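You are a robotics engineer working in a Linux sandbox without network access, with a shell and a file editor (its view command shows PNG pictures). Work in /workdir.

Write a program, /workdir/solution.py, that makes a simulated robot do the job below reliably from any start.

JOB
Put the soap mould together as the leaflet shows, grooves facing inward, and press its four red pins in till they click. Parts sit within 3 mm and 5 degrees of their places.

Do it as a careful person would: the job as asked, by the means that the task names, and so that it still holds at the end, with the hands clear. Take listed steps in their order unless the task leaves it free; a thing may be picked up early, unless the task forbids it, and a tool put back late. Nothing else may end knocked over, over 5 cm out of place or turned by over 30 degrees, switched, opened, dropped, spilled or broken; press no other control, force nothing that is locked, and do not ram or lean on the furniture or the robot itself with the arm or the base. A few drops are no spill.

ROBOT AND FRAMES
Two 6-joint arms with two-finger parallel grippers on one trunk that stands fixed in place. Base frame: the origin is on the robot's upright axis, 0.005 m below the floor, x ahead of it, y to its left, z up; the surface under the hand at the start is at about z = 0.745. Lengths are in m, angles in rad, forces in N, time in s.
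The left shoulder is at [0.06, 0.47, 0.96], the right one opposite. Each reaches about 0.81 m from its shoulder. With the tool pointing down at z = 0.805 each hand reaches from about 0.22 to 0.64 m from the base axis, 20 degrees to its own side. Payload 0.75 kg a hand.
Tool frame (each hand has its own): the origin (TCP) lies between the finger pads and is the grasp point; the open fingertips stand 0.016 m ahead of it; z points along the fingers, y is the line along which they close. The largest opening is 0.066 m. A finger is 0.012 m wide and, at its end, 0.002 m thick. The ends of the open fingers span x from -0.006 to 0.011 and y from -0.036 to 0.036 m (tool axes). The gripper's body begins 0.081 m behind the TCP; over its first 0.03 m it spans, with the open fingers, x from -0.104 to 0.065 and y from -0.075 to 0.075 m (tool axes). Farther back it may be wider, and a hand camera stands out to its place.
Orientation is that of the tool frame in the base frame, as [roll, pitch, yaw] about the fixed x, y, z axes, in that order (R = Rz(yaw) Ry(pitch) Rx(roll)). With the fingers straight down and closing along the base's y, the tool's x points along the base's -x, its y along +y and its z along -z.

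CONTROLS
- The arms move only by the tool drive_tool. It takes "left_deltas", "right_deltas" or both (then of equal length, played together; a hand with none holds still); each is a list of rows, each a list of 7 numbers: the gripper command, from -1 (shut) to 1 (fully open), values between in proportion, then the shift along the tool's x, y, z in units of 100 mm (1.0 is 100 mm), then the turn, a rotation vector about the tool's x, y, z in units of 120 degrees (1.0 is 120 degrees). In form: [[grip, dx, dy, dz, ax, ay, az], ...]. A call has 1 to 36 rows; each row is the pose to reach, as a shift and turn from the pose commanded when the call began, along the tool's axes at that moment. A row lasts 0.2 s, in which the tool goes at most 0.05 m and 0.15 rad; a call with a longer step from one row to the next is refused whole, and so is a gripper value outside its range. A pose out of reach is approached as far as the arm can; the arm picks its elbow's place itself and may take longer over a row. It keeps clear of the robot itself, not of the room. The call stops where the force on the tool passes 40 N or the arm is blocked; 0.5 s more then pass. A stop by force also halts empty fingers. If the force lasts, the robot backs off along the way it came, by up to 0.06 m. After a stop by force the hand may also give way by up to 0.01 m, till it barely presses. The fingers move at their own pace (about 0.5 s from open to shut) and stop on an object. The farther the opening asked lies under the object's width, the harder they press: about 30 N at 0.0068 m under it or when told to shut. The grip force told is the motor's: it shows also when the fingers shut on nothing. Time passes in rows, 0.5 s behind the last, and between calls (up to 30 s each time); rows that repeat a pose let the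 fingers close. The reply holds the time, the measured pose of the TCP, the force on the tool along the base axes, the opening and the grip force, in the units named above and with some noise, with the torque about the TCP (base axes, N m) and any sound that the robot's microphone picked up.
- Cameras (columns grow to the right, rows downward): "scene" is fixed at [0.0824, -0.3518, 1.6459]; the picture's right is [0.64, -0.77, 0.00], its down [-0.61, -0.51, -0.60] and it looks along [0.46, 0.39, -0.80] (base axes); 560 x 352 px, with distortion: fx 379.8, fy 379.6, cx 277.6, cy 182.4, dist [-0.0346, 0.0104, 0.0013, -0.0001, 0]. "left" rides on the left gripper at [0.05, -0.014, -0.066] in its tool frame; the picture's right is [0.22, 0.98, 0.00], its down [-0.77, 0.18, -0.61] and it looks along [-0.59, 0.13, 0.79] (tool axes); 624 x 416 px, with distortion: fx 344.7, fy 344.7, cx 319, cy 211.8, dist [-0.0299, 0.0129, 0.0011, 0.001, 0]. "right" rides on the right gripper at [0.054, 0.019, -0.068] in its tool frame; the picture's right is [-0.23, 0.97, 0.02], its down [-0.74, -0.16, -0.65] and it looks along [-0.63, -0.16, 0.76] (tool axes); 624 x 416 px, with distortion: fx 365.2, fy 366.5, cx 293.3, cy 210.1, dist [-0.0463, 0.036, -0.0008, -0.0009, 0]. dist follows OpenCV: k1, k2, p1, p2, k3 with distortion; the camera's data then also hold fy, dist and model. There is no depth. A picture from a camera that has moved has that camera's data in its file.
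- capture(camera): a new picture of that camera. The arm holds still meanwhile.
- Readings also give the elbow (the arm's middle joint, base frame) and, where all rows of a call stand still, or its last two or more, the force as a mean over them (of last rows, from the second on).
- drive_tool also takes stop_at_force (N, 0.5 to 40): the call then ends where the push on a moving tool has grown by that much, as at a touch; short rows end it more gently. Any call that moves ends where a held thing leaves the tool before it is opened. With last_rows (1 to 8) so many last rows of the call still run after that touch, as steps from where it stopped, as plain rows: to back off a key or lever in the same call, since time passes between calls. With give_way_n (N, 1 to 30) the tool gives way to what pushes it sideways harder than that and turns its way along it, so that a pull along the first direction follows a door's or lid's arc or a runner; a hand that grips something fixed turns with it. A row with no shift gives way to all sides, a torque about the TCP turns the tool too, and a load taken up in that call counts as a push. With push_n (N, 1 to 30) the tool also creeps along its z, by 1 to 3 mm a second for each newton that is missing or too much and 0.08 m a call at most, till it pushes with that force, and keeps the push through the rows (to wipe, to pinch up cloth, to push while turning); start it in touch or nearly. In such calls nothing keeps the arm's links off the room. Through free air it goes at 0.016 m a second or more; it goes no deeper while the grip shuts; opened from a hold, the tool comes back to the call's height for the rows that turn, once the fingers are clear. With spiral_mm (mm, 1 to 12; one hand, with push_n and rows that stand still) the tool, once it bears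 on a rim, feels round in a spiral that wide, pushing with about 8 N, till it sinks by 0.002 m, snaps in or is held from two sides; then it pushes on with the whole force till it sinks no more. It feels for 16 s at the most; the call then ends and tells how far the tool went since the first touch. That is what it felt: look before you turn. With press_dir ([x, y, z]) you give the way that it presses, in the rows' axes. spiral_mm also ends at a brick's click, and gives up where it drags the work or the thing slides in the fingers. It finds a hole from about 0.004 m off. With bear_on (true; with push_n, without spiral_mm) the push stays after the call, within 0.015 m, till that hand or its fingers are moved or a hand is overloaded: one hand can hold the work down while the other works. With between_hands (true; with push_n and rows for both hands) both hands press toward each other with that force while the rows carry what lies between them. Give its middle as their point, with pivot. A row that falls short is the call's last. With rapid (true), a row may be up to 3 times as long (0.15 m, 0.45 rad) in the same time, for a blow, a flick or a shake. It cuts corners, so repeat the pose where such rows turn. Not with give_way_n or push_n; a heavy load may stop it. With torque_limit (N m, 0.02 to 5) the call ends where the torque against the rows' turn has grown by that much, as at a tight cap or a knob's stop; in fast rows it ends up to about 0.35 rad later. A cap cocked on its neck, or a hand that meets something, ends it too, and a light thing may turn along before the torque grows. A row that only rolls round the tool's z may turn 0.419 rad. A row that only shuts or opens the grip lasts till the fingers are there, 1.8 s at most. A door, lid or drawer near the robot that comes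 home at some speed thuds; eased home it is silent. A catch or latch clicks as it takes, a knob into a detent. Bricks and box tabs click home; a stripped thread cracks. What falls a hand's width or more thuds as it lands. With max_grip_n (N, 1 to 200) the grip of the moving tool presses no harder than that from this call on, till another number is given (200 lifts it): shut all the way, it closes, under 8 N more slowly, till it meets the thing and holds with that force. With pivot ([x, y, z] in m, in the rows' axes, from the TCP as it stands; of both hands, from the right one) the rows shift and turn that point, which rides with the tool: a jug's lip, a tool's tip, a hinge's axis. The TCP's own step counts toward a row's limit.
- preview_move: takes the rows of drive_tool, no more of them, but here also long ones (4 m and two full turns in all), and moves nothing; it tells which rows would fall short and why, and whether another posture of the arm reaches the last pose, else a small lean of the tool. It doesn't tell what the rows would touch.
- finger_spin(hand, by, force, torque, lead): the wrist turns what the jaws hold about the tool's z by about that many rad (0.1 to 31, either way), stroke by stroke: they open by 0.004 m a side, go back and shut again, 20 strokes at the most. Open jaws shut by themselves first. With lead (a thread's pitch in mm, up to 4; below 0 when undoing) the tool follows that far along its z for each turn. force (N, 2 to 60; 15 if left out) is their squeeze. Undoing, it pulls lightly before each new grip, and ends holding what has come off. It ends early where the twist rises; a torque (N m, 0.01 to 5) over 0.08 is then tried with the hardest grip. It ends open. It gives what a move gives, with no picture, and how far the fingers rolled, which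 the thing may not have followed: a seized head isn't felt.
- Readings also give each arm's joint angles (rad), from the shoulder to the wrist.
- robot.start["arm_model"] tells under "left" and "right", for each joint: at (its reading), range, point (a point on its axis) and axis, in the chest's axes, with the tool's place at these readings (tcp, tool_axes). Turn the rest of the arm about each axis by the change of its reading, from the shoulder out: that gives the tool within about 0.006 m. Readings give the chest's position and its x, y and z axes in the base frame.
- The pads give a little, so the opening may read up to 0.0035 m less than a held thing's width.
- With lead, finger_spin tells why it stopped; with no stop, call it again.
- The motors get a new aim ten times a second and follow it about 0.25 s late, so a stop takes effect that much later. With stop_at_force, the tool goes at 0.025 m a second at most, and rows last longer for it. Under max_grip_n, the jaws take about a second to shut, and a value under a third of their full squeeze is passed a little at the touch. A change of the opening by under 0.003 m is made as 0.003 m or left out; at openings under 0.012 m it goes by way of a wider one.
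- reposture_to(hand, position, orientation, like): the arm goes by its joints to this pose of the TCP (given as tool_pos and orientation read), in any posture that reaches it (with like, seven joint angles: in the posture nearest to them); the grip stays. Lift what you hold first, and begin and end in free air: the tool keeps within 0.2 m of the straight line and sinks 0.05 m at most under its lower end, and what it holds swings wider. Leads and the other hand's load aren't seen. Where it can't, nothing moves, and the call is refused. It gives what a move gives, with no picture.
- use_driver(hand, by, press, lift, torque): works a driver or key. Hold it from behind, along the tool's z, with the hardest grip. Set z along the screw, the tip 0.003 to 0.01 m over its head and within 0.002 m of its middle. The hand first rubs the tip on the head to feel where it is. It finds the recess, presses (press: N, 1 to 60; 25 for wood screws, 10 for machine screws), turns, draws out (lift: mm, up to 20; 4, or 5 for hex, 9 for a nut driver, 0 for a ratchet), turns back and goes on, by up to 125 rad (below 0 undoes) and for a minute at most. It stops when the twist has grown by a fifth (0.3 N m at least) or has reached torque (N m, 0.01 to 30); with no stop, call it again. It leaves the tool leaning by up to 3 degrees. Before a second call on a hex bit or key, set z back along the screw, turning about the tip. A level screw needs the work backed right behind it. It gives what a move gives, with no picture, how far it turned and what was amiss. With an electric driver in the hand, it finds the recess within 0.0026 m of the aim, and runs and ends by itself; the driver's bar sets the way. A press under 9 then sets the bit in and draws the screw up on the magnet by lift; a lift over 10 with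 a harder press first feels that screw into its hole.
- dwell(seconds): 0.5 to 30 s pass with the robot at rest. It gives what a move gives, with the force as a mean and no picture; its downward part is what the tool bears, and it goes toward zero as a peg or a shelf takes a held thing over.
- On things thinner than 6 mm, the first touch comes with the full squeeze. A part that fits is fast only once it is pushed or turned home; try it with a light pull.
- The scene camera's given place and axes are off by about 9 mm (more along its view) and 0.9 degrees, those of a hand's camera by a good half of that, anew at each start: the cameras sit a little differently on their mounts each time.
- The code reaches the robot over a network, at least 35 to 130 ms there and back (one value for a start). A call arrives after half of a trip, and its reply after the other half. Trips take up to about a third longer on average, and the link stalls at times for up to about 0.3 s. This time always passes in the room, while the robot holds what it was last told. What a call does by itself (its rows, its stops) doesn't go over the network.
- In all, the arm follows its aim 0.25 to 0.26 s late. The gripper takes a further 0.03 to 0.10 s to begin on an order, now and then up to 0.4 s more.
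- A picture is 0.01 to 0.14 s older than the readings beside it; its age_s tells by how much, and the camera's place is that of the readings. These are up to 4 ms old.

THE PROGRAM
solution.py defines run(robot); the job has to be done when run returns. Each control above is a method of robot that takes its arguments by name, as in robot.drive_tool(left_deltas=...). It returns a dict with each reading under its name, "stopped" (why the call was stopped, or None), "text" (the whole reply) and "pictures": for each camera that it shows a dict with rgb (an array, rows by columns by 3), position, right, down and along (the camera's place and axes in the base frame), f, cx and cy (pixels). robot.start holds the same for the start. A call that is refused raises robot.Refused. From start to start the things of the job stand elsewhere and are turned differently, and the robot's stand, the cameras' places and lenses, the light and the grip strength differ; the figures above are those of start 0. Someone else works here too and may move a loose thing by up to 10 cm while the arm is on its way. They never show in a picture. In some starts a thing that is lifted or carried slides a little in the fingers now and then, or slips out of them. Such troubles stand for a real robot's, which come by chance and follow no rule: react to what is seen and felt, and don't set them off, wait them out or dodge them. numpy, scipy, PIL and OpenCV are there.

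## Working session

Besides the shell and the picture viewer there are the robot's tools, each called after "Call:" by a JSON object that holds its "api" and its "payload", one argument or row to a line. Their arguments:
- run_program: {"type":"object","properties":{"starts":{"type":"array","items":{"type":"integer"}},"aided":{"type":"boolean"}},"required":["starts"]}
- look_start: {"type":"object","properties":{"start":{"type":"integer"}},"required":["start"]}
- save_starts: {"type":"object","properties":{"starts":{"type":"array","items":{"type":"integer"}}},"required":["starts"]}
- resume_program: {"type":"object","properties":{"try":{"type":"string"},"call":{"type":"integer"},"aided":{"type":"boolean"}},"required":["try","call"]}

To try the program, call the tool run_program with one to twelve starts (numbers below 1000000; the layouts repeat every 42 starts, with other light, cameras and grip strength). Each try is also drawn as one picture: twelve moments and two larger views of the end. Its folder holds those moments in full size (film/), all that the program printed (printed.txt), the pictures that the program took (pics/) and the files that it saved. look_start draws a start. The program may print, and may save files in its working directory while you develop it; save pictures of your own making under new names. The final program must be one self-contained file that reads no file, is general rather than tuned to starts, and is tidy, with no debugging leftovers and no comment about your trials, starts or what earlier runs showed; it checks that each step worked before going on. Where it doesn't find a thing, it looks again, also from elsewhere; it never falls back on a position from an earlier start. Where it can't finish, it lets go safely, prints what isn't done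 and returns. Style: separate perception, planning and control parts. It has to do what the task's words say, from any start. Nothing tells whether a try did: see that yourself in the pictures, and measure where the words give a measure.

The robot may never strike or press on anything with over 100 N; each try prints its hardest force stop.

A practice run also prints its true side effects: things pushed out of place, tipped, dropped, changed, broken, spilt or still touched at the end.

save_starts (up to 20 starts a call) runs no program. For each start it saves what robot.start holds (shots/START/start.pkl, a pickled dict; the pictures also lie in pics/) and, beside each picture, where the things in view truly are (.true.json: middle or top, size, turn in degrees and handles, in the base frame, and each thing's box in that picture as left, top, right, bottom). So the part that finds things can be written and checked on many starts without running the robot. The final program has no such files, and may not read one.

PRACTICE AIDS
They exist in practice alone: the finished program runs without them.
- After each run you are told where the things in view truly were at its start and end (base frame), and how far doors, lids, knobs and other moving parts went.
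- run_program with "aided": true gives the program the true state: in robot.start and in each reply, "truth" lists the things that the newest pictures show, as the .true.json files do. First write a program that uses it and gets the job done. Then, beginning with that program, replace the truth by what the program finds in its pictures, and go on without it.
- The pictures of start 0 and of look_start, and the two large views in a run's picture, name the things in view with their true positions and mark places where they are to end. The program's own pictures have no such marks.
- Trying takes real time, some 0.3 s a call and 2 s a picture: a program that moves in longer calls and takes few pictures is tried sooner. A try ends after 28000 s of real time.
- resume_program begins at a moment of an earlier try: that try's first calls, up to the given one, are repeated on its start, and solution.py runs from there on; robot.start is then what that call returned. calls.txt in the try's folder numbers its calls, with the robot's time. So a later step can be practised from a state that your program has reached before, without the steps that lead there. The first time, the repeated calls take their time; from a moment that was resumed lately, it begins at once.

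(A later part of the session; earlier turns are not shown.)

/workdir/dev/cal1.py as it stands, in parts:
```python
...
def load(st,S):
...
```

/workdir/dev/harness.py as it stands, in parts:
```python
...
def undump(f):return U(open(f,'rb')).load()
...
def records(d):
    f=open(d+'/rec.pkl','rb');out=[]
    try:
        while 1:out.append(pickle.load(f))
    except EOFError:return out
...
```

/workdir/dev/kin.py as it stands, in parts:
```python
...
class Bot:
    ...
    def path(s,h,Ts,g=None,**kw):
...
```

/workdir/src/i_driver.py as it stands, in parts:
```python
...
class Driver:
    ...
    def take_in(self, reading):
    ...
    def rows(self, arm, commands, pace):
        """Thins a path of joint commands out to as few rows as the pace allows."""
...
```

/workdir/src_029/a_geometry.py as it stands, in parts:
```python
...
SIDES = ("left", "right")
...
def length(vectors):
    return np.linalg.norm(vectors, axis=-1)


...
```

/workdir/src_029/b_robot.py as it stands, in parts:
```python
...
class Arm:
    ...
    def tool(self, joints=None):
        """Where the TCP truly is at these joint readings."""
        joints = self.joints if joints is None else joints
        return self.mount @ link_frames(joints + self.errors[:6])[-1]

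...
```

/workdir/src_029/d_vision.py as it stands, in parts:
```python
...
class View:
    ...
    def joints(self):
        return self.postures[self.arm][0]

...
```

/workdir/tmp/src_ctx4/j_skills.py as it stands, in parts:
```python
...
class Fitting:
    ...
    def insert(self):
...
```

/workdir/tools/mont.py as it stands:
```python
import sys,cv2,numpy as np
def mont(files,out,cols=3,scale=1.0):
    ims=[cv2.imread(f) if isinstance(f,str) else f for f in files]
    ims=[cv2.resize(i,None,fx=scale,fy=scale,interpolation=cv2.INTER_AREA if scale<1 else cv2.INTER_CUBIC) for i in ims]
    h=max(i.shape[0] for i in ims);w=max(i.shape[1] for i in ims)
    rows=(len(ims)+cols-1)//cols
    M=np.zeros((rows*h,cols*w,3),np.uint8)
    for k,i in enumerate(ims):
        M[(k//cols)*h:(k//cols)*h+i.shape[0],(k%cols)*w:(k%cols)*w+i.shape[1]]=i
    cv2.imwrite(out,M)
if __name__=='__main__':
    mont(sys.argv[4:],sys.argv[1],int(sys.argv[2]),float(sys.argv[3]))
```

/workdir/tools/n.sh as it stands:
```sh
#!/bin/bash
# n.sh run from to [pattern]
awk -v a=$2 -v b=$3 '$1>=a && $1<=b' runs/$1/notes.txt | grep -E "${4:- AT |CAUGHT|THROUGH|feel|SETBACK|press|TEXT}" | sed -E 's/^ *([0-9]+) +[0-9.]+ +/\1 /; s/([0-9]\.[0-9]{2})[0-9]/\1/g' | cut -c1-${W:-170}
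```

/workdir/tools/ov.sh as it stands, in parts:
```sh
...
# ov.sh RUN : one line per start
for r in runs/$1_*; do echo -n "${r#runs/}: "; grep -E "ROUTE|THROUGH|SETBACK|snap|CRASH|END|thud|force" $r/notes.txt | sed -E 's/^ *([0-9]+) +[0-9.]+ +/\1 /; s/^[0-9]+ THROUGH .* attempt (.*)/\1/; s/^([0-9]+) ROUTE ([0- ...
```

```bash
cd /workdir && cat src/i_*.py
```

```text
# ==================================================================================================
# Control: driving the soft arms. A joint moves only once its command leads it by more than its
# play. Pure shifts are carried out precisely; turns are not, and very small ones are left out.
# ==================================================================================================

ROW_SHIFT, ROW_TURN = 0.1, 120 * DEG  # the units of drive_tool
LEAST_TURN = 0.011
FREE_PACE, LOADED_PACE, SLOW_PACE = (0.042, 0.13), (0.036, 0.12), (0.012, 0.06)  # most in one row
CREEPING_PACE = 0.003, 0.02
JOINT_GRAIN = np.array([0.6, 0.8, 1.0, 1.2, 1.2, 1.2]) * 1e-3  # the least motion that shows
SAG = np.array([0, -10, 5, 2, -5, 0]) * 1e-3  # the lead that bears the arm's weight
PLAY = np.array([4.2, 27.5, 6.3, 2.3, 2.3, 3.0]) * 1e-3  # the shoulder's is per metre of reach
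STIFFNESS = np.array([90, 290, 200, 55, 75, 40])  # N m per rad
EASE = np.array([0.6, 0.85, 0.5, 0, 0, 0])  # the share of its play by which an idle joint may be led
DOUBT = 0.006  # how far the record of a joint's command may be out
DRAG_DOWN, WALL_WEIGHT = 2.3, 0.9  # N, as they show at the wrist


def read_joints(reading, side):
    """Joint angles that agree with the tool's reading and, where that is coarse, with their own."""
    tcp = frame(Rotation.from_euler("xyz", reading[f"{side}_orientation"]).as_matrix(),
                np.subtract(reading[f"{side}_tool_pos"], SHOULDER[side]))
    joints = solve_joints(tcp)
    misfit = np.copysign(np.delete(reading[f"{side}_joint angles"], 2), joints) - joints
    slopes = (solve_joints(nudge(tcp, 1e-6 * np.eye(6)[3:])) - joints) / 1e-6
    return joints + np.linalg.solve(slopes @ slopes.T + np.eye(3), slopes @ misfit) @ slopes


def play(joints):
    return PLAY * [1, length(link_frames(joints)[3][:2, 3]), 1, 1, 1, 1]


def gauge(pose, tolerances):
    """Turns twists into multiples of some tolerances along and about a pose's axes, in mm and mrad."""
    return np.kron(np.eye(2), pose[:3, :3].T) / np.array(tolerances)[:, None] / MM


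def within_reach(arm, tools):
    """Whether the arm can take these poses, at a pinch."""
    return joint_margin(arm.solve(tools)) > min(joint_margin(arm.joints) - 0.02, -0.08)


class Driver:
    """Turns joint paths into rows for drive_tool, and keeps the arms' models up to date."""

    def __init__(self, robot):
        self.robot, self.arms = robot, []
        for side in SIDES:
            tool = shift(*SHOULDER[side]) @ link_frames(read_joints(robot.start, side))[-1]
            picture = robot.capture(camera=side)["pictures"][side]
            self.arms.append(Arm(side, inverse(tool) @ camera_pose(picture), picture))
        self.push, self.clicks = {}, 0
        self.take_in(robot.start)
        self.command = {arm: arm.joints - SAG for arm in self.arms}
        self.jaws = {arm: FULL_OPENING for arm in self.arms}
        self.drift = {}  # by how much the record has been amended, for an arm that is hemmed in

    def take_in(self, reading):
        self.reading = {key: value for key, value in reading.items() if key != "pictures"}  #DBG
        self.clicks += any(sound in reading.get("text", "") for sound in ("snap", "click"))
        for arm in self.arms:
            arm.joints, arm.opening = read_joints(reading, arm.side), reading[f"{arm.side}_opening"]
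            wrist = apply(arm.tool(), [0, 0, -WRIST_TO_TCP])
            wrench = np.r_[reading[f"{arm.side}_ft_force"], reading[f"{arm.side}_wrist_torque"]]
            torque = -arm.jacobian(wrist)[:, 1] @ wrench
            self.push[arm] = torque / length(wrist[:2] - arm.mount[:2, 3]) - DRAG_DOWN
            if arm.load:
                arm.load.pose = arm.tool() @ arm.hold
                self.push[arm] += WALL_WEIGHT * ("wall" in arm.load.kind)

    def capture(self, arm=None):
        name = arm.side if arm else "scene"
        return View(self.robot.capture(camera=name)["pictures"][name], self.arms, arm)

    def send(self, arm, commands, **options):
        """Plays joint commands, one to a row; tells whether all of them ran."""
        start, stopped = arm.joints, False
        for first in range(0, len(commands), 36):
            origin = link_frames(self.command[arm] + SAG)[-1]
            poses = link_frames(np.array(commands[first:first + 36]) + SAG)[-1]
            rows = offset(inverse(origin) @ poses, np.eye(4))
            for row, previous in zip(rows, [np.zeros(6), *rows]):
                if length(row[3:] - previous[3:]) < LEAST_TURN:
                    row[3:] = previous[3:]
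            grip = np.full(len(rows), np.clip(2 * self.jaws[arm] / FULL_OPENING - 1, -1, 1))
            deltas = np.c_[grip, rows[:, :3] / ROW_SHIFT, rows[:, 3:] / ROW_TURN]
            try:
                reply = self.robot.drive_tool(**{f"{arm.side}_deltas": deltas.tolist()}, **options)
            except self.robot.Refused as refusal:
                raise Setback(f"the {arm.side} arm refused a move") from refusal
            self.take_in(reply)
            self.command[arm] = solve_joints(origin @ nudge(np.eye(4), rows[-1])) - SAG
            if stopped := bool(reply["stopped"]):
                break
        if stopped:
            self.command[arm] = arm.joints - SAG
        elif self.push[arm] < 1.5:
            self.reckon_command(arm, start, [*commands[:-1], self.command[arm]])
        for hand in self.arms:
            if hand.load and hand.opening < EMPTY_OPENING:
                raise Setback(f"the {hand.load.kind} slipped out of the {hand.side} hand")
        return not stopped

    def reckon_command(self, arm, start, commands):
        """Renews the record of the command from where the joints are and which way they came."""
        expected, width, motion = start, play(arm.joints), arm.joints - start
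        for command in commands:
            expected = np.clip(expected, command - width, command + width)
        unforeseen = (expected == start) & (np.abs(motion) > 2.5 * JOINT_GRAIN)
        lead = np.where(unforeseen, np.sign(motion) * width, commands[-1] - expected)
        amendment = arm.joints + lead - commands[-1]
        if arm in self.drift:
            amendment = np.clip(self.drift[arm] + amendment, -DOUBT, DOUBT) - self.drift[arm]
            self.drift[arm] += amendment
        self.command[arm] = commands[-1] + amendment

    def hem_in(self, arm, hemmed=True):
        """Notes whether the tool may be held back by what it touches, so that trims don't wind it up."""
        if hemmed:
            self.drift.setdefault(arm, np.zeros(6))
        else:
            self.drift.pop(arm, None)

    def rows(self, arm, commands, pace):
        """Thins a path of joint commands out to as few rows as the pace allows."""
        commands = joint_path([self.command[arm], *commands], 0.008)
        poses = link_frames(commands)[-1]
        steps = offset(poses[1:], poses[:-1])
        time = np.r_[0, np.cumsum((length(steps.reshape(-1, 2, 3)) / pace).max(1))]
        count = int(time[-1]) + 1
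        return [*commands[np.searchsorted(time, np.arange(1, count) * time[-1] / count)], commands[-1]]

    def transit(self, arm, way):
        self.hem_in(arm, False)
        rows = self.rows(arm, way[1:], LOADED_PACE if arm.load else FREE_PACE)
        if not self.send(arm, rows + rows[-1:]) or travel(arm.joints, way[-1]) > 0.25:
            raise Setback(f"the {arm.side} arm was stopped on its way")

    def glide(self, arm, goal, pace=SLOW_PACE, **options):
        """Takes up the joints' play, then moves the tool along a straight line."""
        twist = offset(goal, arm.tool())
        count = int(max(length(twist[:3]) / pace[0], length(twist[3:]) / pace[1])) + 1
        path = nudge(arm.tool(), np.linspace(0, twist, count + 1)[1:])
        if not within_reach(arm, path).all():
            raise Setback(f"the {arm.side} arm cannot reach that far")
        commands, reached = [self.command[arm]], arm.joints
        for joints in arm.solve(path):
            moving = np.abs(joints - reached) > JOINT_GRAIN
            lead = np.sign(joints - reached) * play(joints)
            for aim in (reached, joints) if len(commands) == 1 else (joints,):
                commands.append(np.where(moving, aim + lead, commands[-1]))
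            reached = np.where(moving, joints, reached)
        return self.send(arm, joint_path(commands, 0.14)[1:], **options)

    def best_shift(self, arm, slopes, wanted, guess):
        """The pure shift of the command that does most of what is wanted, and what it leaves undone."""
        joints_per_shift = np.linalg.inv(arm.jacobian(arm.tool()[:3, 3]))[:, :3]
        widths = np.outer((0.8, 1.15), play(arm.joints))[:, None]
        slack = np.clip(self.command[arm] - arm.joints, -play(arm.joints), play(arm.joints))
        present = self.command[arm] - arm.joints + slack * (widths / play(arm.joints) - 1)
        for reach, step in ((0.008, 0.0008), (0.0012, 0.0002)):
            shifts = guess + grid(*[span(reach, step)] * 3)
            leads = present + shifts @ joints_per_shift.T
            left = wanted - (leads - np.clip(leads, -widths, widths)) @ slopes.T
            shrug = np.maximum(widths - leads, 0)[0, :, 1]  # the shoulder is best kept ready to sink
            best = np.argmin((left ** 2).sum(2).mean(0) + length(shifts) / 0.04 + shrug / 0.012)
            guess = shifts[best]
        return guess, left[:, best].mean(0)

    def best_command(self, arm, slopes, wanted):
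        """The command that does what is wanted with the fewest joints, reversed as little as may be."""
        present, width, options = self.command[arm] - arm.joints, play(arm.joints), []
        for used in grid(*[(0, 1)] * 6):
            columns = slopes * used
            change = np.linalg.solve(columns.T @ columns + np.eye(6) / 0.1 ** 2, columns.T @ wanted)
            scatter = 0.3 * JOINT_GRAIN ** 2 + (0.08 * (np.sign(change) * width - present)) ** 2
            cost = np.sum((columns @ change - wanted) ** 2) + (columns ** 2 @ scatter).sum()
            options.append((cost, change))
        change = min(options, key=lambda option: option[0])[1]
        at_ease = np.clip(present, -EASE * width, EASE * width)
        return arm.joints + np.where(change != 0, change + np.sign(change) * width, at_ease)

    def trim(self, arm, point, twist, weights, may_turn=True):
        """Makes up a small twist about a point that rides with the tool, if it can by a pure shift."""
        slopes, wanted = weights @ arm.jacobian(point), weights @ twist
        step, left = self.best_shift(arm, slopes, wanted, twist[:3])
        if not may_turn or np.abs(left).max() < 0.9:
            note("   shift", step / MM, left)  #DBG
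            return self.shift_by(arm, step)
        command = self.best_command(arm, slopes, wanted)
        poses = link_frames(np.array([self.command[arm], command]))[-1]
        rows = self.rows(arm, [command], FREE_PACE)
        if length(offset(*poses)[3:]) < 1.5 * LEAST_TURN:  # so go by a detour within the shoulder's play
            detour = 1.5 * np.copysign(play(arm.joints), arm.joints - command) * np.eye(6)[1]
            rows = [command + detour, command]
        note("   turn", (command - self.command[arm]) * 1e3, len(rows))  #DBG
        return self.send(arm, rows)

    def shift_by(self, arm, step):
        steps = np.linspace(0, step, int(length(step) / 0.005) + 2)[1:]
        pose = link_frames(self.command[arm] + SAG)[-1]
        return self.send(arm, solve_joints(shift(*steps.T) @ pose) - SAG)

    def settle(self, arm, riding, goal, tolerances, tries):
        """Trims a frame that rides with the tool to a goal; tells whether it came near enough."""
        weights = gauge(goal, tolerances)
        for attempt in range(tries + 1):
            pose, patience = arm.tool() @ riding, 1 + 0.5 * attempt / tries
            twist = offset(goal, pose)
            note("  settle", gauge(goal, np.ones(6)) @ twist, self.push[arm])  #DBG
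            if np.abs(weights @ twist).max() < patience:
                return True
            if attempt < tries:
                self.trim(arm, pose[:3, 3], twist, weights / patience)
        return False

    def press(self, arm, point, aim, force):
        """Shifts a point that rides with the tool to an aim, where it is to bear down with a force."""
        slopes = arm.jacobian(point)[:3]
        bend = -force * slopes[2] / STIFFNESS
        lead = bend + np.clip(bend / 0.004, -1, 1) * play(arm.joints)
        return self.shift_by(arm, aim - point + slopes @ (arm.joints + lead - self.command[arm]))

    def drag(self, arm, goal):
        """Commands a pose, however far the tool trails it."""
        return self.send(arm, self.rows(arm, [arm.solve(goal)], CREEPING_PACE))

    def set_jaws(self, arm, opening, rows=2):
        self.jaws[arm] = opening
        self.send(arm, [self.command[arm]] * rows)
```

```bash
cd /workdir && for s in 84 85 87 88 89 91 93 95 97 98 99 101; do echo "== $s"; grep -E "TEXT" runs/033_start$s/notes.txt | grep -v -E "heard: snap" | sed -E 's/^ *([0-9]+) +[0-9.]+ +/\1 /' | cut -c1-200 | head -8; done
```

```text
== 84
== 85
== 87
== 88
95 TEXT None ["right hand out of reach, approached as far as the arm can: row 19 (row 19: the arm would meet the robot's body; short by 0.019 m and 0.14 rad)"]
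== 89
90 TEXT None ["right hand out of reach, approached as far as the arm can: row 11 (row 11: the arm would meet the robot's body; short by 0.018 m and 0.14 rad)"]
665 TEXT stopped in row 2 (left hand): the force on the tool passed its limit at 40 N (the readings are from after the stop); the commanded pose is now the measured one ['stopped in row 2 (left hand):
== 91
88 TEXT stopped in row 6 (left hand): the held thing left the tool; the commanded pose is now the measured one ['stopped in row 6 (left hand): the held thing left the tool; the commanded pose is now t
== 93
== 95
== 97
== 98
89 TEXT stopped in row 7 (left hand): the held thing left the tool; the commanded pose is now the measured one ['stopped in row 7 (left hand): the held thing left the tool; the commanded pose is now t
== 99
400 TEXT None ["right hand out of reach, approached as far as the arm can: row 6 (row 6: the arm would meet the robot's body; short by 0.006 m and 0.0 rad)"]
== 101
779 TEXT stopped in row 11 (right hand): the held thing left the tool; the commanded pose is now the measured one ['stopped in row 11 (right hand): the held thing left the tool; the commanded pose is 
```

```bash
cd /workdir && for s in 84 85 87 88 89 91 93 95 97 98 99 101; do echo "== $s"; grep -E "PLACED long wall|SETBACK.*long wall" runs/033_start$s/notes.txt | sed -E 's/^ *([0-9]+) +[0-9.]+ +/\1 /; s/([0-9]\.[0-9])[0-9]+/\1/g' | awk '$1<330' | cut -c1-150 | head -9; done
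```

```text
== 84
139 PLACED long wall 0 True [0.7 -0.6 0.0 0.7 -0.6 0.2 0.7 -0.6 0.1]
176 PLACED long wall 1 True [-0.1 0.6 -0.0 -0.1 -0.2 0.5 -0.2 0.2 0.2]
== 85
163 PLACED long wall 0 True [-0.4 -0.2 0.0 -0.4 -2.3 0.4 -0.4 -1.2 0.2]
209 PLACED long wall 1 True [-1.1 0.5 0.2 -1.1 -1.9 0.5 -1.1 -0.8 0.3]
== 87
140 PLACED long wall 0 True [-0.2 -2.0 -0.1 -0.2 0.4 -0.1 -0.2 -0.9 -0.1]
184 PLACED long wall 1 True [-0.2 -0.4 0.0 -0.2 0.1 0.4 -0.3 0.0 0.2]
== 88
148 PLACED long wall 0 True [-0.9 -0.4 0.6 -0.9 -0.5 0.9 -0.9 -0.4 0.7]
190 PLACED long wall 1 True [-0.3 0.1 0.4 -0.3 -0.2 0.4 -0.3 0.0 0.4]
== 89
143 PLACED long wall 0 False [-0.9 0.9 1.0 -1.0 -5.2 0.5 -0.9 -2.3 0.8]
143 SETBACK the long wall does not sit in its place
173 PLACED long wall 0 False [-1.0 1.1 -0.1 -1.0 -5.0 0.3 -1.1 -2.7 0.1]
214 PLACED long wall 0 True [0.3 -0.9 0.3 0.3 0.9 0.5 0.2 -0.2 0.4]
269 PLACED long wall 1 False [1.1 0.7 0.5 1.0 -2.6 0.5 1.0 -1.0 0.5]
269 SETBACK the long wall does not sit in its place
299 PLACED long wall 0 True [0.4 -0.8 0.6 0.4 0.9 0.5 0.4 -0.1 0.6]
299 PLACED long wall 1 True [1.4 0.5 0.3 1.4 -2.6 0.5 1.3 -1.4 0.4]
== 91
88 SETBACK the long wall slipped out of the left hand
155 PLACED long wall 0 False [-0.1 -2.9 0.0 -0.1 0.1 0.0 -0.1 -1.5 0.0]
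155 SETBACK the long wall does not sit in its place
185 PLACED long wall 0 False [-0.2 -2.9 0.2 -0.2 0.1 0.0 -0.1 -1.9 0.1]
224 PLACED long wall 0 True [0.3 0.7 0.5 0.3 -2.4 0.0 0.4 -1.0 0.2]
274 PLACED long wall 1 True [0.2 -1.1 -0.2 0.2 0.7 0.5 0.1 -0.6 0.1]
== 93
135 PLACED long wall 0 False [-2.1 -0.1 -0.3 -2.1 -2.4 -0.3 -2.1 -1.5 -0.3]
135 SETBACK the long wall does not sit in its place
165 PLACED long wall 0 False [-2.4 0.8 0.2 -2.4 -0.6 0.4 -2.4 -1.0 0.3]
212 PLACED long wall 0 False [2.2 -1.8 -0.7 2.2 -1.9 -0.3 2.1 -2.0 -0.5]
212 SETBACK the long wall does not sit in its place
242 PLACED long wall 0 False [1.8 -1.7 -0.4 1.8 -1.8 0.1 1.7 -1.9 -0.2]
282 PLACED long wall 0 True [-0.0 -0.5 -0.6 -0.0 -0.5 -0.6 -0.0 -1.0 -0.6]
323 PLACED long wall 1 True [-1.0 -0.8 0.0 -1.0 0.2 0.4 -1.1 -0.4 0.2]
== 95
146 PLACED long wall 0 True [0.4 -0.7 0.1 0.4 -1.7 -0.3 0.5 -1.6 -0.1]
184 PLACED long wall 1 False [-1.1 -2.7 -0.3 -1.1 -1.8 -0.3 -1.1 -2.3 -0.3]
184 SETBACK the long wall does not sit in its place
214 PLACED long wall 0 True [0.2 -0.7 -0.1 0.2 -0.9 1.1 0.1 -1.4 0.5]
214 PLACED long wall 1 True [-0.8 -1.9 0.6 -0.8 -1.3 0.5 -0.8 -1.7 0.6]
== 97
139 PLACED long wall 0 True [-0.5 -0.1 0.2 -0.5 -0.4 0.0 -0.5 -1.1 0.1]
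180 PLACED long wall 1 True [0.9 -0.4 0.7 0.9 -0.5 1.0 0.9 -0.6 0.8]
== 98
89 SETBACK the long wall slipped out of the left hand
157 PLACED long wall 0 False [0.4 -1.5 -0.2 0.4 -2.8 -0.4 0.4 -2.2 -0.3]
157 SETBACK the long wall does not sit in its place
187 PLACED long wall 0 True [0.1 -0.8 0.1 0.1 -2.0 0.0 0.1 -1.9 0.0]
224 PLACED long wall 1 True [0.4 -0.7 0.7 0.4 -1.7 0.3 0.4 -1.2 0.5]
== 99
143 PLACED long wall 0 True [-0.1 0.1 -0.2 -0.1 -2.2 0.0 -0.1 -1.3 -0.1]
182 PLACED long wall 1 True [0.1 0.3 0.0 0.1 -0.9 0.0 0.1 -0.1 0.0]
252 PLACED long wall 1 True [-0.3 0.1 0.4 -0.3 -0.9 1.2 -0.4 -0.3 0.8]
252 PLACED long wall 0 True [-2.0 0.4 1.5 -2.0 -3.0 0.2 -1.8 -1.6 0.8]
264 PLACED long wall 1 True [-0.4 0.2 0.7 -0.4 -0.9 0.9 -0.4 -0.3 0.8]
264 PLACED long wall 0 True [-1.9 0.4 1.5 -2.0 -3.0 0.3 -1.8 -1.6 0.9]
288 PLACED long wall 1 True [-0.3 0.9 1.1 -0.4 -0.8 0.5 -0.3 -0.3 0.8]
288 PLACED long wall 0 True [-2.1 1.1 1.1 -2.1 -2.6 0.0 -1.9 -1.6 0.6]
300 PLACED long wall 1 True [-0.2 0.7 0.4 -0.2 -0.6 0.7 -0.3 -0.3 0.6]
== 101
122 PLACED long wall 0 True [0.8 -2.4 0.1 0.8 0.0 0.0 0.8 -1.4 0.1]
167 PLACED long wall 1 True [0.7 0.2 0.3 0.7 0.1 0.3 0.7 -0.3 0.3]
```

```bash
cd /workdir && export OPENBLAS_NUM_THREADS=1 && cat > tmp/s.py <<'E'
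import sys;sys.path.insert(0,'dev')
from load import *
for d in sys.argv[1:]:
    print('==',d)
    for c,n,kw,r in records(d):
        if 'left_ft_force' in r:
            f=max(length(np.array(r['left_ft_force'])),length(np.array(r['right_ft_force'])))
            if r.get('stopped') or f>30:print(c,n,r['left_ft_force'],r['right_ft_force'],str(r.get('stopped'))[:90])
E
python tmp/s.py runs/033_start84 runs/033_start93 runs/033_start89; grep -i -E "force|stop" runs/033_start84/calls.txt | head -5
```

```text
== runs/033_start84
516 drive_tool [-10.4, 6.8, 2.5] [12.5, 9.0, 27.9] None
517 drive_tool [-10.0, 7.1, 3.4] [16.6, 10.9, 29.8] None
518 drive_tool [-10.1, 7.4, 3.6] [15.1, 9.5, 32.6] None
519 drive_tool [-4.3, 2.6, -0.1] [-7.1, -5.7, -0.1] stopped in row 2 (right hand): the force on the tool passed its limit at 40 N (the reading
== runs/033_start93
704 drive_tool [-3.3, 2.4, 1.0] [-7.8, -4.4, 0.2] stopped in row 1 (left hand): the force on the tool passed its limit at 40 N (the readings
923 drive_tool [8.2, -8.0, 30.1] [-2.5, -12.0, 3.0] None
924 drive_tool [9.8, -9.0, 33.5] [-3.6, -12.3, 2.9] None
925 drive_tool [10.8, -11.3, 31.5] [-3.7, -11.3, 1.8] None
926 drive_tool [4.6, -3.0, 32.0] [-2.0, -11.4, 2.2] None
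== runs/033_start89
661 drive_tool [14.8, -10.0, 25.2] [-7.5, -7.4, 3.1] None
662 drive_tool [16.8, -12.5, 27.8] [-7.5, -5.9, 4.0] None
663 drive_tool [17.5, -12.7, 29.9] [-8.2, -6.2, 4.0] None
664 drive_tool [18.6, -14.2, 32.2] [-8.3, -6.1, 3.6] None
665 drive_tool [-5.5, 2.6, 0.4] [-2.2, -1.6, 1.0] stopped in row 2 (left hand): the force on the tool passed its limit at 40 N (the readings
688 drive_tool [11.6, -8.6, 28.1] [-1.5, -0.6, -0.6] None
689 drive_tool [13.0, -9.7, 25.5] [-1.2, 0.4, -0.9] None
690 drive_tool [10.7, -9.4, 26.8] [-1.2, 0.2, -1.0] None
```

```bash
cd /workdir && W=130 tools/n.sh 033_start89 110 143 " AT |settle|PLACED|CAUGHT"; echo; W=130 tools/n.sh 033_start91 130 155 " AT |settle|PLACED|CAUGHT"; echo; W=130 tools/n.sh 033_start93 110 135 " AT |settle|PLACED|CAUGHT"; echo;  W=130 tools/n.sh 033_start95 160 184 " AT |settle|PLACED|CAUGHT"
```

```text
111 AT 3.98 [1.9 3.7 73.7 1.9 5.0 72.7] push -0.44 
115 AT 3.98 [2.2 -1.3 27.1 2.1 0.3 29.4] push 0.05 
115 settle [-2.2 0.5 -4.2 1.6 10.7 -7.2] 0.05
116 settle [1.5 1.6 2.0 0.0 -1.2 5.0] -0.84
122 AT 3.98 [1.6 1.8 7.4 1.6 0.4 5.1] push -0.03 
131 AT 3.98 [0.4 -0.5 -3.0 0.3 -4.2 -3.7] push 0.91 
138 AT 0.00 [-0.9 1.0 2.5 -1.0 -4.7 0.6] push -1.11 
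143 PLACED long wall 0 False [-0.9 0.9 1.0 -1.0 -5.2 0.5 -0.9 -2.3 0.8]

131 AT 4.00 [4.3 -2.7 76.8 4.3 -3.0 78.5] push -0.19 
135 AT 4.00 [-1.5 -1.4 24.6 -1.5 0.7 24.7] push 0.10 
135 settle [1.5 0.7 -3.0 -0.0 1.7 -9.7] 0.10
136 settle [1.3 -1.2 0.5 -0.8 0.7 0.7] 0.09
142 AT 4.00 [0.5 0.4 3.3 0.5 0.3 6.0] push -4.02 
147 AT 4.00 [0.7 -1.6 -3.8 0.7 1.3 -3.7] push -2.38 
150 AT 0.00 [-0.1 -1.5 0.2 -0.1 1.0 0.3] push -2.70 
155 PLACED long wall 0 False [-0.1 -2.9 0.0 -0.1 0.1 0.0 -0.1 -1.5 0.0]

110 AT 3.79 [1.2 0.8 24.9 1.2 3.5 25.2] push 0.00 
110 settle [-1.2 -2.1 -3.1 5.4 1.4 -13.5] 0.00
111 settle [0.7 -2.2 4.7 -6.9 -4.5 -6.7] -0.15
111 settle [0.7 -2.2 1.2 -6.9 -4.5 -6.7] -0.15
112 settle [0.9 -1.1 2.1 -9.6 -5.0 -0.5] -0.19
117 AT 3.79 [0.6 -1.7 8.1 0.6 -1.7 6.9] push -0.06 
123 AT 3.79 [-0.5 0.2 -3.7 -0.5 -1.4 -4.0] push 2.46 
130 AT 0.00 [-2.2 0.6 2.6 -2.3 -2.0 0.3] push -8.76 
135 PLACED long wall 0 False [-2.1 -0.1 -0.3 -2.1 -2.4 -0.3 -2.1 -1.5 -0.3]

163 AT 3.87 [0.7 -0.6 22.6 0.7 -0.4 24.1] push -0.71 
163 settle [-0.7 0.5 -3.7 -0.2 7.1 -1.4] -0.71
164 settle [0.4 0.4 -0.2 2.2 3.5 -0.6] 0.14
169 AT 3.87 [0.8 0.0 5.8 0.8 0.3 4.1] push -0.51 
177 AT 3.87 [0.3 0.1 -2.4 0.3 1.2 -2.1] push -1.70 
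179 AT 0.00 [0.0 -1.0 0.9 0.0 0.1 1.3] push -1.70 
184 PLACED long wall 1 False [-1.1 -2.7 -0.3 -1.1 -1.8 -0.3 -1.1 -2.3 -0.3]
```

```bash
cd /workdir && W=150 tools/n.sh 033_start95 235 600 "STUCK|COAX|pushed|PLACED short|SETBACK| AT |push plan" | sed -E 's/([0-9]\.[0-9])[0-9]+/\1/g' | head -75
```

```text
237 AT 41.5 [-0.2 -0.6 2.9 -3.5 -0.6 9.5] push -0.2 
243 AT 41.5 [-0.2 -0.7 -3.9 -3.3 -0.2 2.4] push -1.6 
253 AT 41.5 [3.2 -0.8 -13.1 -1.2 1.2 0.8] push -0.6 
261 AT 41.5 [3.1 1.1 21.3 -0.9 -0.5 27.4] push 0.3 
267 AT 41.5 [-0.2 0.2 4.6 -4.1 -1.5 11.0] push 0.3 
276 AT 41.5 [-0.2 -0.3 -3.0 -3.9 -0.8 2.4] push -2.0 
280 AT 41.5 [3.6 -0.3 -8.0 -0.3 0.1 -2.4] push -2.0 
288 PLACED short wall 1 False [5.1 -0.1 20.9 5.1 -2.5 21.3 5.1 -1.2 21.1]
288 STUCK overhang [-6.3 2.6] across [0.8 0.4] sunk [0.1 -0.5] splay [1.1 2.6]
288 COAX [-4.4 1.4 -1.3 0.3 4.4 -2.6 -0.9 -0.1] short wall [-1.0 0.0 0.0] 6.4
288 push plan 1.6 0 0.0 [-0.7 0.1 -0.7] [-0.6 -0.4 0.6] [105.4 -4.4 13.9]
292 PLACED short wall 1 False [5.5 -0.3 21.4 5.5 -2.5 21.2 5.6 -1.3 21.3]
295 pushed -1.9 [-1.5 -3.2 2.6] [-3.8 5.7 5.5]
296 pushed -1.8 [-1.4 -3.3 2.4] [-4.6 5.7 7.2]
296 pushed -1.8 [-4.6 5.7 7.2]
300 PLACED short wall 1 False [0.5 -0.5 22.1 -0.0 -1.7 7.2 3.3 -1.0 14.5]
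300 STUCK overhang [-1.5 0.3] across [0.3 -0.3] sunk [0.2 12.1] splay [1.0 0.6]
300 COAX [-1.4 1.7 -0.7 0.2 1.9] short wall [-1.0 0.0 0.0] 2.1
300 push plan 1.4 0 0.0 [-0.6 0.1 -0.8] [-0.8 -0.4 0.5] [106.0 -4.5 24.6]
304 PLACED short wall 1 False [0.4 -0.5 22.0 -0.1 -1.7 7.3 3.1 -1.0 14.5]
307 pushed -2.1 [-2.3 1.0 -1.3] [-5.0 5.0 3.2]
308 pushed -1.8 [-1.8 -0.4 -1.5] [-6.1 6.4 2.0]
308 pushed -1.8 [-6.1 6.4 2.0]
312 PLACED short wall 1 False [0.4 -0.3 22.0 -0.1 -1.7 7.2 3.1 -1.3 14.5]
312 STUCK overhang [-1.5 0.6] across [0.2 -0.2] sunk [0.2 12.1] splay [1.1 0.2]
312 COAX [-1.3 2.2 -0.0 -0.2 2.2] long wall [0.0 1.0 0.0] 1.4
312 push plan 1.5 0 0.0 [-0.4 0.0 -0.9] [-0.1 -1.0 0.0] [134.5 -8.3 9.3]
316 PLACED short wall 1 False [0.2 -0.5 22.1 -0.4 -1.7 7.5 2.8 -1.3 14.7]
320 pushed -1.5 [1.3 1.6 0.5] [13.6 -5.8 -3.8]
321 pushed -0.6 [0.4 1.6 -0.3] [13.0 -4.1 -4.2]
321 pushed -0.6 [13.0 -4.1 -4.2]
325 PLACED short wall 1 False [0.2 -0.4 22.1 -0.4 -1.9 7.2 2.9 -1.4 14.5]
325 STUCK overhang [-1.7 0.2] across [0.1 0.0] sunk [0.1 12.2] splay [1.6 0.3]
325 COAX [-0.8 2.5 -0.1 0.4 2.5] short wall [-1.0 0.0 0.0] 1.7
325 push plan 1.4 0 0.0 [-0.6 -0.1 -0.8] [-0.8 -0.3 0.6] [105.9 -5.1 25.8]
329 PLACED short wall 1 False [0.4 -0.3 21.9 -0.1 -1.8 7.1 3.1 -1.3 14.4]
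332 pushed -2.5 [-2.4 -1.3 0.9] [-5.2 6.7 3.5]
333 pushed -2.3 [-2.1 -2.0 0.0] [-6.5 6.7 5.2]
333 pushed -2.3 [-6.5 6.7 5.2]
337 PLACED short wall 1 False [0.4 -0.3 21.9 -0.1 -1.9 7.1 3.1 -1.2 14.4]
337 STUCK overhang [-1.5 0.5] across [0.3 -0.2] sunk [0.2 12.2] splay [1.2 0.3]
337 COAX [-0.6 2.1 0.6 0.5 2.2] short wall [-1.0 0.0 0.0] 2.0
337 push plan 1.4 0 0.0 [-0.6 0.1 -0.8] [-0.8 -0.4 0.5] [106.0 -4.5 24.7]
341 PLACED short wall 1 False [0.4 -0.2 22.0 -0.2 -1.8 7.1 3.1 -1.2 14.4]
344 pushed -2.7 [-2.3 -3.2 -0.2] [-4.3 3.7 4.4]
345 pushed -2.7 [-2.4 -2.9 -0.4] [-3.7 3.6 0.1]
345 pushed -2.7 [-3.7 3.6 0.1]
349 PLACED short wall 1 False [0.4 -0.2 22.0 -0.2 -1.8 7.1 3.1 -1.0 14.4]
349 SETBACK the short wall does not drop home
379 PLACED short wall 1 False [0.5 2.1 21.9 -0.1 0.2 7.1 3.2 -1.0 14.3]
379 STUCK overhang [-2.6 0.7] across [-2.1 -1.4] sunk [-0.1 12.4] splay [2.2 0.1]
379 COAX [-1.6 2.9 3.4 -0.8 2.2] short wall [0.0 -1.0 0.0] 2.1
379 push plan 3.0 0 0.0 [-0.5 -0.1 -0.9] [-0.1 1.0 -0.1] [-50.4 8.2 9.0]
383 PLACED short wall 1 False [-0.6 -0.1 21.6 -1.2 -1.6 6.7 2.1 -0.9 14.1]
390 pushed -3.4 [-1.0 -3.6 1.5] [7.9 -7.6 -3.2]
391 pushed -1.3 [-1.1 -1.5 0.7] [6.9 -8.2 -3.2]
392 pushed -1.4 [2.3 -4.0 -1.8]
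396 PLACED short wall 1 False [-0.3 -4.6 21.6 -1.1 -2.4 4.2 2.8 -3.4 12.7]
396 STUCK overhang [-2.3 -0.2] across [0.2 1.1] sunk [0.3 15.1] splay [2.7 0.4]
396 COAX [-0.5 2.8 -0.5 2.1 1.9 -1.1] long wall [0.0 1.0 0.0] 3.0
396 push plan 1.5 0 0.0 [-0.4 0.1 -0.9] [-0.1 -1.0 -0.0] [134.5 -8.3 9.3]
400 PLACED short wall 1 False [-0.3 -5.0 21.8 -1.1 -2.5 4.6 2.8 -3.5 13.1]
403 pushed -2.9 [2.7 1.8 2.0] [12.5 -4.6 -4.8]
404 pushed 0.0 [-0.2 1.7 -1.1] [12.1 -4.2 -4.4]
404 pushed 0.0 [12.1 -4.2 -4.4]
408 PLACED short wall 1 False [-0.2 -4.1 21.8 -1.0 -2.9 4.2 3.0 -3.2 12.9]
408 STUCK overhang [-2.4 -0.3] across [0.4 0.7] sunk [0.1 15.0] splay [2.6 0.6]
408 COAX [0.2 2.8 -0.3 2.4 2.0 -2.0] long wall [0.0 1.0 0.0] 2.9
408 push plan 1.8 0 0.0 [-0.4 0.1 -0.9] [-0.1 -1.0 -0.0] [134.5 -8.3 9.3]
412 PLACED short wall 1 False [-0.2 -3.7 22.0 -1.0 -2.4 4.6 2.9 -3.0 13.1]
418 pushed -2.4 [2.2 2.1 1.7] [13.2 -5.1 -4.5]
419 pushed -0.3 [0.1 1.7 -0.4] [9.7 -2.4 -3.7]
419 pushed -0.3 [9.7 -2.4 -3.7]
423 PLACED short wall 1 False [-0.2 -2.7 22.0 -1.0 -2.7 4.1 3.0 -2.8 12.9]
423 STUCK overhang [-2.1 -0.3] across [0.1 0.4] sunk [-0.0 15.1] splay [2.4 0.7]
```

```bash
cd /workdir && W=150 tools/n.sh 033_start95 423 600 "STUCK|COAX|push plan|SETBACK" | sed -E 's/([0-9]\.[0-9])[0-9]+/\1/g; s/COAX \[[^]]*\]/COAX/; s/push plan ([0-9.]+ . [0-9.]+).*(\[[^]]*\])$/plan \1 \2/' | tr '\n' ' ' | sed 's/ [0-9]* STUCK/\n&/g' | cut -c1-230; cat dev/show.py | head -30
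```

```text
423 STUCK overhang [-2.1 -0.3] across [0.1 0.4] sunk [-0.0 15.1] splay [2.4 0.7] 423 COAX short wall [-1.0 0.0 0.0] 1.6 423 plan 1.5 0 0.0 [107.1 -4.5 29.5]
 436 STUCK overhang [-2.1 -0.3] across [-0.6 0.0] sunk [-0.6 15.2] splay [1.7 1.4] 436 COAX short wall [-1.0 0.0 0.0] 2.3 436 plan 1.5 0 0.0 [108.3 -0.9 27.3] 450 SETBACK the short wall does not drop home
 480 STUCK overhang [-2.0 0.4] across [-0.1 0.3] sunk [-0.0 15.1] splay [1.5 0.8] 480 COAX long wall [0.0 1.0 0.0] 1.8 480 plan 1.7 0 0.0 [134.1 -8.2 8.7]
 493 STUCK overhang [-1.6 0.4] across [-0.2 0.4] sunk [0.0 15.2] splay [1.2 0.7] 493 COAX long wall [0.0 1.0 0.0] 1.5 493 plan 2.1 0 0.0 [134.5 -8.3 9.3]
 508 STUCK overhang [-1.3 0.2] across [-0.1 0.6] sunk [0.1 15.5] splay [1.4 0.5] 508 COAX short wall [0.0 -1.0 0.0] 0.5 508 plan 3.0 0 0.0 [-50.4 8.3 9.1]
 522 STUCK overhang [-1.8 -0.2] across [0.3 0.2] sunk [-0.1 17.7] splay [1.9 0.9] 522 COAX short wall [-1.0 0.0 0.0] 1.9 522 plan 1.6 0 0.0 [104.7 5.8 30.4]
 535 STUCK overhang [-1.5 -0.3] across [-0.1 0.3] sunk [0.2 18.4] splay [0.5 2.2] 535 COAX short wall [-1.0 0.0 0.0] 3.2 535 plan 1.8 0 0.0 [106.7 3.9 29.6] 548 SETBACK the short wall does not drop home
 578 STUCK overhang [-1.4 0.3] across [-0.1 0.5] sunk [0.2 18.6] splay [1.0 1.1] 578 COAX long wall [0.0 1.0 0.0] 1.3 578 plan 2.5 0 0.0 [133.8 -9.6 8.7] 
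"""show.py run call... [raw] : draws kept views"""
from load import *
d=sys.argv[1];ims=[]
zoom=int(os.environ.get('Z',1))
for c in sys.argv[2:]:
    if not c.isdigit():continue
    f=glob.glob(f'{d}/k_{int(c):04d}_*')[0];views,part,parts=undump(f)[:3]
    for v in views:
        im=draw(v,[] if 'raw' in sys.argv else parts if 'all' in sys.argv else [part],parts,zoom)
        if zoom>1:
            u,w=(v.project(part.middle)[0]*zoom).astype(int);u=np.clip(u-312,0,im.shape[1]-624);w=np.clip(w-208,0,im.shape[0]-416);im=im[w:w+416,u:u+624]
        ims.append(im)
mont(ims,'/workdir/tmp/a.png',2,1.0)
```

```bash
cd /workdir && W=170 tools/n.sh 033_start99 222 326 "STUCK|COAX|push plan|SETBACK|pushed|settle" | sed -E 's/([0-9]\.[0-9])[0-9]+/\1/g'
```

```text
229 STUCK overhang [-6.8 3.8] across [0.1 0.9] sunk [-0.7 -0.7] splay [2.7 0.3]
229 COAX [-5.3 3.0 -0.6 -0.4 5.3 -3.8 -1.4 0.4] short wall [-1.0 0.0 0.0] 5.2
229 push plan 1.5 0 0.0 [-0.6 -0.4 -0.7] [-0.5 -0.5 0.7] [106.2 -3.7 14.7]
234 settle [-1.5 0.1 -0.4 -2.9 -9.8 -10.2] 0.2
235 SETBACK the left hand met something
264 STUCK overhang [-7.1 4.3] across [-0.3 0.3] sunk [-1.0 -0.5] splay [2.9 -0.2]
264 COAX [-5.3 3.4 0.1 -0.6 5.5 -4.2 -0.6 0.1] short wall [-1.0 0.0 0.0] 5.4
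264 push plan 1.7 0 0.0 [-0.6 -0.4 -0.7] [-0.5 -0.5 0.7] [106.2 -3.7 14.9]
269 settle [-1.0 -2.7 -1.2 -7.2 -5.2 1.2] -0.2
270 settle [-0.1 0.4 0.4 -4.1 1.9 -2.0] -0.0
271 SETBACK the left hand met something
300 STUCK overhang [-6.9 4.5] across [-0.3 0.5] sunk [-1.0 -1.1] splay [2.8 -0.5]
300 COAX [-5.2 3.3 -0.0 -0.1 5.6 -4.4 -0.3 -0.0] short wall [-1.0 0.0 0.0] 5.3
300 push plan 1.6 0 0.0 [-0.7 0.0 -0.7] [-0.7 -0.2 0.7] [103.7 -5.5 14.5]
305 settle [-1.8 -0.2 -0.8 -6.4 -7.6 -4.3] 0.8
306 settle [1.7 -1.7 -0.4 1.5 3.7 5.4] 1.1
307 settle [1.0 -0.1 -0.3 8.4 16.3 9.3] 0.0
308 pushed -3.1 [-3.4 -0.6 -1.8] [-4.1 5.8 3.4]
309 pushed -2.7 [-3.3 -1.9 -1.8] [-4.2 0.2 2.3]
309 pushed -2.7 [-4.2 0.2 2.3]
313 STUCK overhang [-2.3 0.6] across [0.4 -0.1] sunk [-0.1 11.6] splay [2.6 -0.5]
313 COAX [-2.2 3.2 -0.3 0.4 1.4] long wall [0.0 1.0 0.0] 2.9
313 push plan 1.8 1 0.0 [0.3 0.1 -0.9] [0.2 -1.0 -0.1] [-25.3 -8.4 10.0]
318 settle [-2.6 -0.7 0.8 3.8 -6.8 7.5] -0.3
319 settle [0.1 0.6 -0.4 5.6 -5.1 6.9] 0.4
320 pushed -4.7 [4.4 -2.1 0.7] [11.0 7.7 -3.8]
321 pushed -3.2 [2.9 -1.7 0.4] [12.5 6.4 -3.4]
322 pushed -2.9 [6.6 2.5 -6.4]
```

```bash
cd /workdir && export OPENBLAS_NUM_THREADS=1 && cat dev/near.py; ls runs/033_start99/ck_* | head -12; python dev/near.py runs/033_start99/ck_0235_setback.pkl left 233 236; python dev/near.py runs/033_start99/ck_0271_setback.pkl left 270 272; ls runs/033_start95/film | head -20
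```

```text
# near.py CK side from to : nearest things per call
exec(open('/workdir/dev/load.py').read())
ck,side,a,b=sys.argv[1:5]
j=undump(ck);B=j.bench;arm=B.arms[SIDES.index(side)]
for c,n,kw,r in records(os.path.dirname(ck)):
    if int(a)<=c<=int(b) and n!='capture':
        for x in B.arms:x.joints=read_joints(r,x.side);x.opening=r[x.side+'_opening']
        C,R=arm.balls();out=[('platform',box_distance(C,*PLATFORM)-R),('table',C[:,2]-B.table-R)]+[(p.kind,p.distance(C)-R) for p in B.resting]
        oc,orr=B.other(arm).balls();out.append(('arm',(length(C[:,None]-oc)-orr).min(1)-R))
        print(c,(arm.tool()[:3,3]*1e3).round(),round(arm.opening*1e3),[(k,int(g.argmin()),round(float(g.min())*1e3)) for k,g in sorted(out,key=lambda o:o[1].min())[:4]],'fingers',(finger_room(B,arm.tool()[None],np.array([arm.opening]),[])*1e3).round(1))
runs/033_start99/ck_0054_step0.pkl
runs/033_start99/ck_0092_step0.pkl
runs/033_start99/ck_0101_step0.pkl
runs/033_start99/ck_0112_step0.pkl
runs/033_start99/ck_0116_over.pkl
runs/033_start99/ck_0143_step1.pkl
runs/033_start99/ck_0155_step1.pkl
runs/033_start99/ck_0159_over.pkl
runs/033_start99/ck_0182_step2.pkl
runs/033_start99/ck_0190_step2.pkl
runs/033_start99/ck_0194_over.pkl
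runs/033_start99/ck_0229_step2.pkl
234 [321.  86. 813.] 45 [('short wall', 0, 8), ('platform', 19, 18), ('long wall', 0, 35), ('base', 6, 42)] fingers [8.4]
235 [325.  83. 793.] 44 [('short wall', 0, 3), ('platform', 19, 21), ('long wall', 0, 21), ('table', 6, 24)] fingers [3.2]
236 [324.  83. 852.] 45 [('short wall', 6, 31), ('platform', 19, 34), ('long wall', 6, 54), ('arm', 30, 55)] fingers [32.4]
270 [322.  85. 814.] 45 [('short wall', 0, 9), ('platform', 19, 18), ('long wall', 0, 35), ('base', 6, 42)] fingers [8.7]
271 [323.  82. 793.] 44 [('short wall', 0, 4), ('platform', 19, 19), ('long wall', 0, 22), ('table', 6, 24)] fingers [4.5]
272 [323.  82. 853.] 45 [('short wall', 6, 34), ('platform', 19, 35), ('long wall', 6, 56), ('arm', 30, 61)] fingers [34.7]
00_0s.png
01_50s.png
02_106s.png
03_200s.png
04_314s.png
05_522s.png
06_800s.png
07_1007s.png
08_1238s.png
09_1521s.png
10_1870s.png
11_2186s.png
```

```bash
cd /workdir && export OPENBLAS_NUM_THREADS=1 && cat > dev/calls.py <<'E'
# calls.py CK side from to : tool place, force, push per call
exec(open('/workdir/dev/load.py').read())
ck,side,a,b=sys.argv[1:5]
j=undump(ck);B=j.bench;arm=B.arms[SIDES.index(side)]
for c,n,kw,r in records(os.path.dirname(ck)):
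    if int(a)<=c<=int(b) and n!='capture' and side+'_deltas' in kw:
        j.driver.take_in(r);rows=np.array(kw[side+'_deltas'])
        print(c,(arm.tool()[:3,3]*1e3).round(1),'cmd',(arm.tool()[:3,:3]@rows[-1,1:4]*100).round(1),len(rows),'F',r[side+'_ft_force'],'push',round(j.driver.push[arm],1),'open',r[side+'_opening'],'q',arm.joints.round(2),str(r['stopped'])[:70])
E
python dev/calls.py runs/033_start99/ck_0235_setback.pkl left 233 236;  python dev/calls.py runs/033_start99/ck_0235_setback.pkl left 269 272; echo; python dev/calls.py runs/033_start87/ck_0552_setback.pkl right 549 553; python dev/near.py runs/033_start87/ck_0552_setback.pkl right 551 552; echo;  python dev/calls.py runs/033_start93/ck_0777_setback.pkl left 775 778; python dev/near.py runs/033_start93/ck_0777_setback.pkl left 776 777; echo; python dev/calls.py runs/033_start99/ck_0605_setback.pkl right 603 606; python dev/near.py runs/033_start99/ck_0605_setback.pkl right 604 605;python dev/calls.py runs/033_start99/ck_0659_setback.pkl right 657 660; python dev/near.py runs/033_start99/ck_0659_setback.pkl right 658 659
```

```text
234 [321.4  85.9 813.3] cmd [ -0.9   1.9 -38.4] 4 F [0.2, 0.7, 2.8] push 0.2 open 0.045 q [-1.27  0.64  1.71  0.94  1.06 -0.8 ] None
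235 [324.5  82.8 792.9] cmd [  2.7  -4.4 -25.1] 4 F [-2.3, 7.2, 9.2] push 6.1 open 0.044 q [-1.27  0.7   1.7   0.98  1.04 -0.87] None
236 [323.9  83.  852. ] cmd [-2.  -5.  76.7] 6 F [0.2, 0.2, -4.3] push -6.3 open 0.045 q [-1.28  0.57  1.7   0.93  1.11 -0.76] None
269 [324.4  86.6 815.4] cmd [ -0.4  -3.2 -28.6] 4 F [-1.5, 6.2, 2.4] push -0.3 open 0.045 q [-1.27  0.64  1.71  0.94  1.06 -0.79] None
270 [321.7  84.5 814.3] cmd [-2.3 -1.  -1.2] 1 F [-1.4, 6.6, 2.4] push -0.1 open 0.045 q [-1.28  0.64  1.71  0.94  1.06 -0.8 ] None
271 [323.3  82.  793.1] cmd [  1.8   0.4 -27.9] 4 F [-3.4, 8.7, 9.9] push 6.8 open 0.044 q [-1.28  0.7   1.7   0.98  1.04 -0.85] None
272 [322.7  82.5 853.3] cmd [-1.9 -5.3 76.5] 7 F [1.1, -0.6, -4.7] push -6.8 open 0.045 q [-1.28  0.57  1.7   0.91  1.12 -0.73] None

549 [ 434.1 -240.4  827.9] cmd [-41.8  23.2 -15.9] 16 F [-9.8, -6.8, 1.3] push 0.4 open 0.066 q [ 0.6   0.73  1.3  -0.12  1.52  0.08] None
551 [ 433.6 -239.6  792.9] cmd [ -3.1   0.7 -36.4] 4 F [-1.0, -0.9, 2.6] push 0.1 open 0.033 q [ 0.6   0.79  1.31 -0.12  1.45  0.07] None
552 [ 436.1 -236.8  769.2] cmd [  4.4   3.8 -26.5] 4 F [-9.1, -6.0, 9.0] push 6.5 open 0.033 q [ 0.6   0.85  1.29 -0.12  1.41  0.08] None
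553 [ 437.  -235.4  830.2] cmd [ 4.6  2.8 77.8] 7 F [-0.7, 0.1, -4.5] push -6.5 open 0.033 q [ 0.61  0.75  1.26 -0.12  1.54  0.07] None
551 [ 434. -240.  793.] 33 [('long divider', 8, 7), ('pin', 0, 12), ('long divider', 8, 17), ('table', 0, 29)] fingers [7.2]
552 [ 436. -237.  769.] 33 [('long divider', 9, -6), ('pin', 1, 1), ('long divider', 9, 2), ('table', 0, 5)] fingers [3.9]

776 [382.1  61.5 797.7] cmd [ -5.   -3.9 -35.1] 4 F [-8.0, 9.1, 2.1] push 0.2 open 0.033 q [-0.84  0.88  1.1  -0.19  1.3  -0.99] None
777 [380.9  59.4 775.7] cmd [ -8.1   0.3 -32.3] 4 F [-2.5, 4.1, 11.0] push 8.1 open 0.0333 q [-0.84  0.91  1.11 -0.2   1.25 -0.97] None
778 [379.   59.1 836.6] cmd [12.  -2.4 86. ] 7 F [-0.3, 0.6, -4.9] push -6.9 open 0.033 q [-0.84  0.82  1.07 -0.19  1.38 -0.99] None
776 [382.  62. 798.] 33 [('block', 0, 10), ('pin', 6, 16), ('table', 6, 32), ('long wall', 9, 33)] fingers [11.1]
777 [381.  59. 776.] 33 [('pin', 0, 0), ('block', 1, 5), ('table', 0, 10), ('long wall', 11, 28)] fingers [5.9]

603 [249.9  44.  787. ] cmd [ -3.7  -3.2 -41.7] 4 F [-0.3, -0.3, 1.2] push -1.2 open 0.033 q [1.09 0.94 1.04 0.38 1.25 1.27] None
604 [250.3  43.8 785.7] cmd [2.8 3.1 2.8] 2 F [-5.6, -10.8, 2.4] push 0.5 open 0.033 q [1.08 0.95 1.02 0.38 1.27 1.28] None
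605 [251.9  45.6 763.8] cmd [ -2.2  -0.7 -31.9] 4 F [-5.6, -10.5, 11.1] push 8.5 open 0.0325 q [1.08 0.99 1.02 0.39 1.23 1.26] None
606 [250.8  46.  823.1] cmd [ 3.9  5.7 86.5] 7 F [0.2, -0.4, -4.5] push -6.6 open 0.033 q [1.08 0.9  1.01 0.38 1.33 1.29] None
604 [250.  44. 786.] 33 [('pin', 0, 14), ('table', 0, 31), ('long wall', 29, 37), ('platform', 10, 45)] fingers [13.7]
605 [252.  46. 764.] 32 [('pin', 6, 0), ('table', 0, 9), ('long wall', 29, 16), ('pin', 18, 39)] fingers [6.4]
657 [249.8  38.7 788.6] cmd [ -6.6  -3.9 -36.2] 5 F [-1.2, -2.3, 1.8] push -0.5 open 0.033 q [ 1.1   0.68  1.61  0.65  0.57 -0.51] None
658 [247.9  41.7 789. ] cmd [-0.4  6.3  4.1] 2 F [-2.9, -8.5, 1.7] push -0.3 open 0.033 q [ 1.1   0.69  1.59  0.62  0.58 -0.48] None
659 [245.2  45.9 767.9] cmd [  0.8  -3.9 -33.2] 4 F [-3.6, -4.0, 11.4] push 8.2 open 0.0323 q [ 1.11  0.74  1.59  0.71  0.53 -0.57] None
660 [243.4  45.1 827. ] cmd [-0.2  9.5 85.9] 7 F [-0.1, 0.9, -3.7] push -6.0 open 0.033 q [ 1.11  0.61  1.59  0.58  0.63 -0.42] None
658 [248.  42. 789.] 33 [('pin', 6, 13), ('platform', 12, 18), ('table', 6, 29), ('long wall', 19, 36)] fingers [12.3]
659 [245.  46. 768.] 32 [('pin', 6, -3), ('table', 6, 8), ('platform', 12, 12), ('long wall', 13, 24)] fingers [-0.3]
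```

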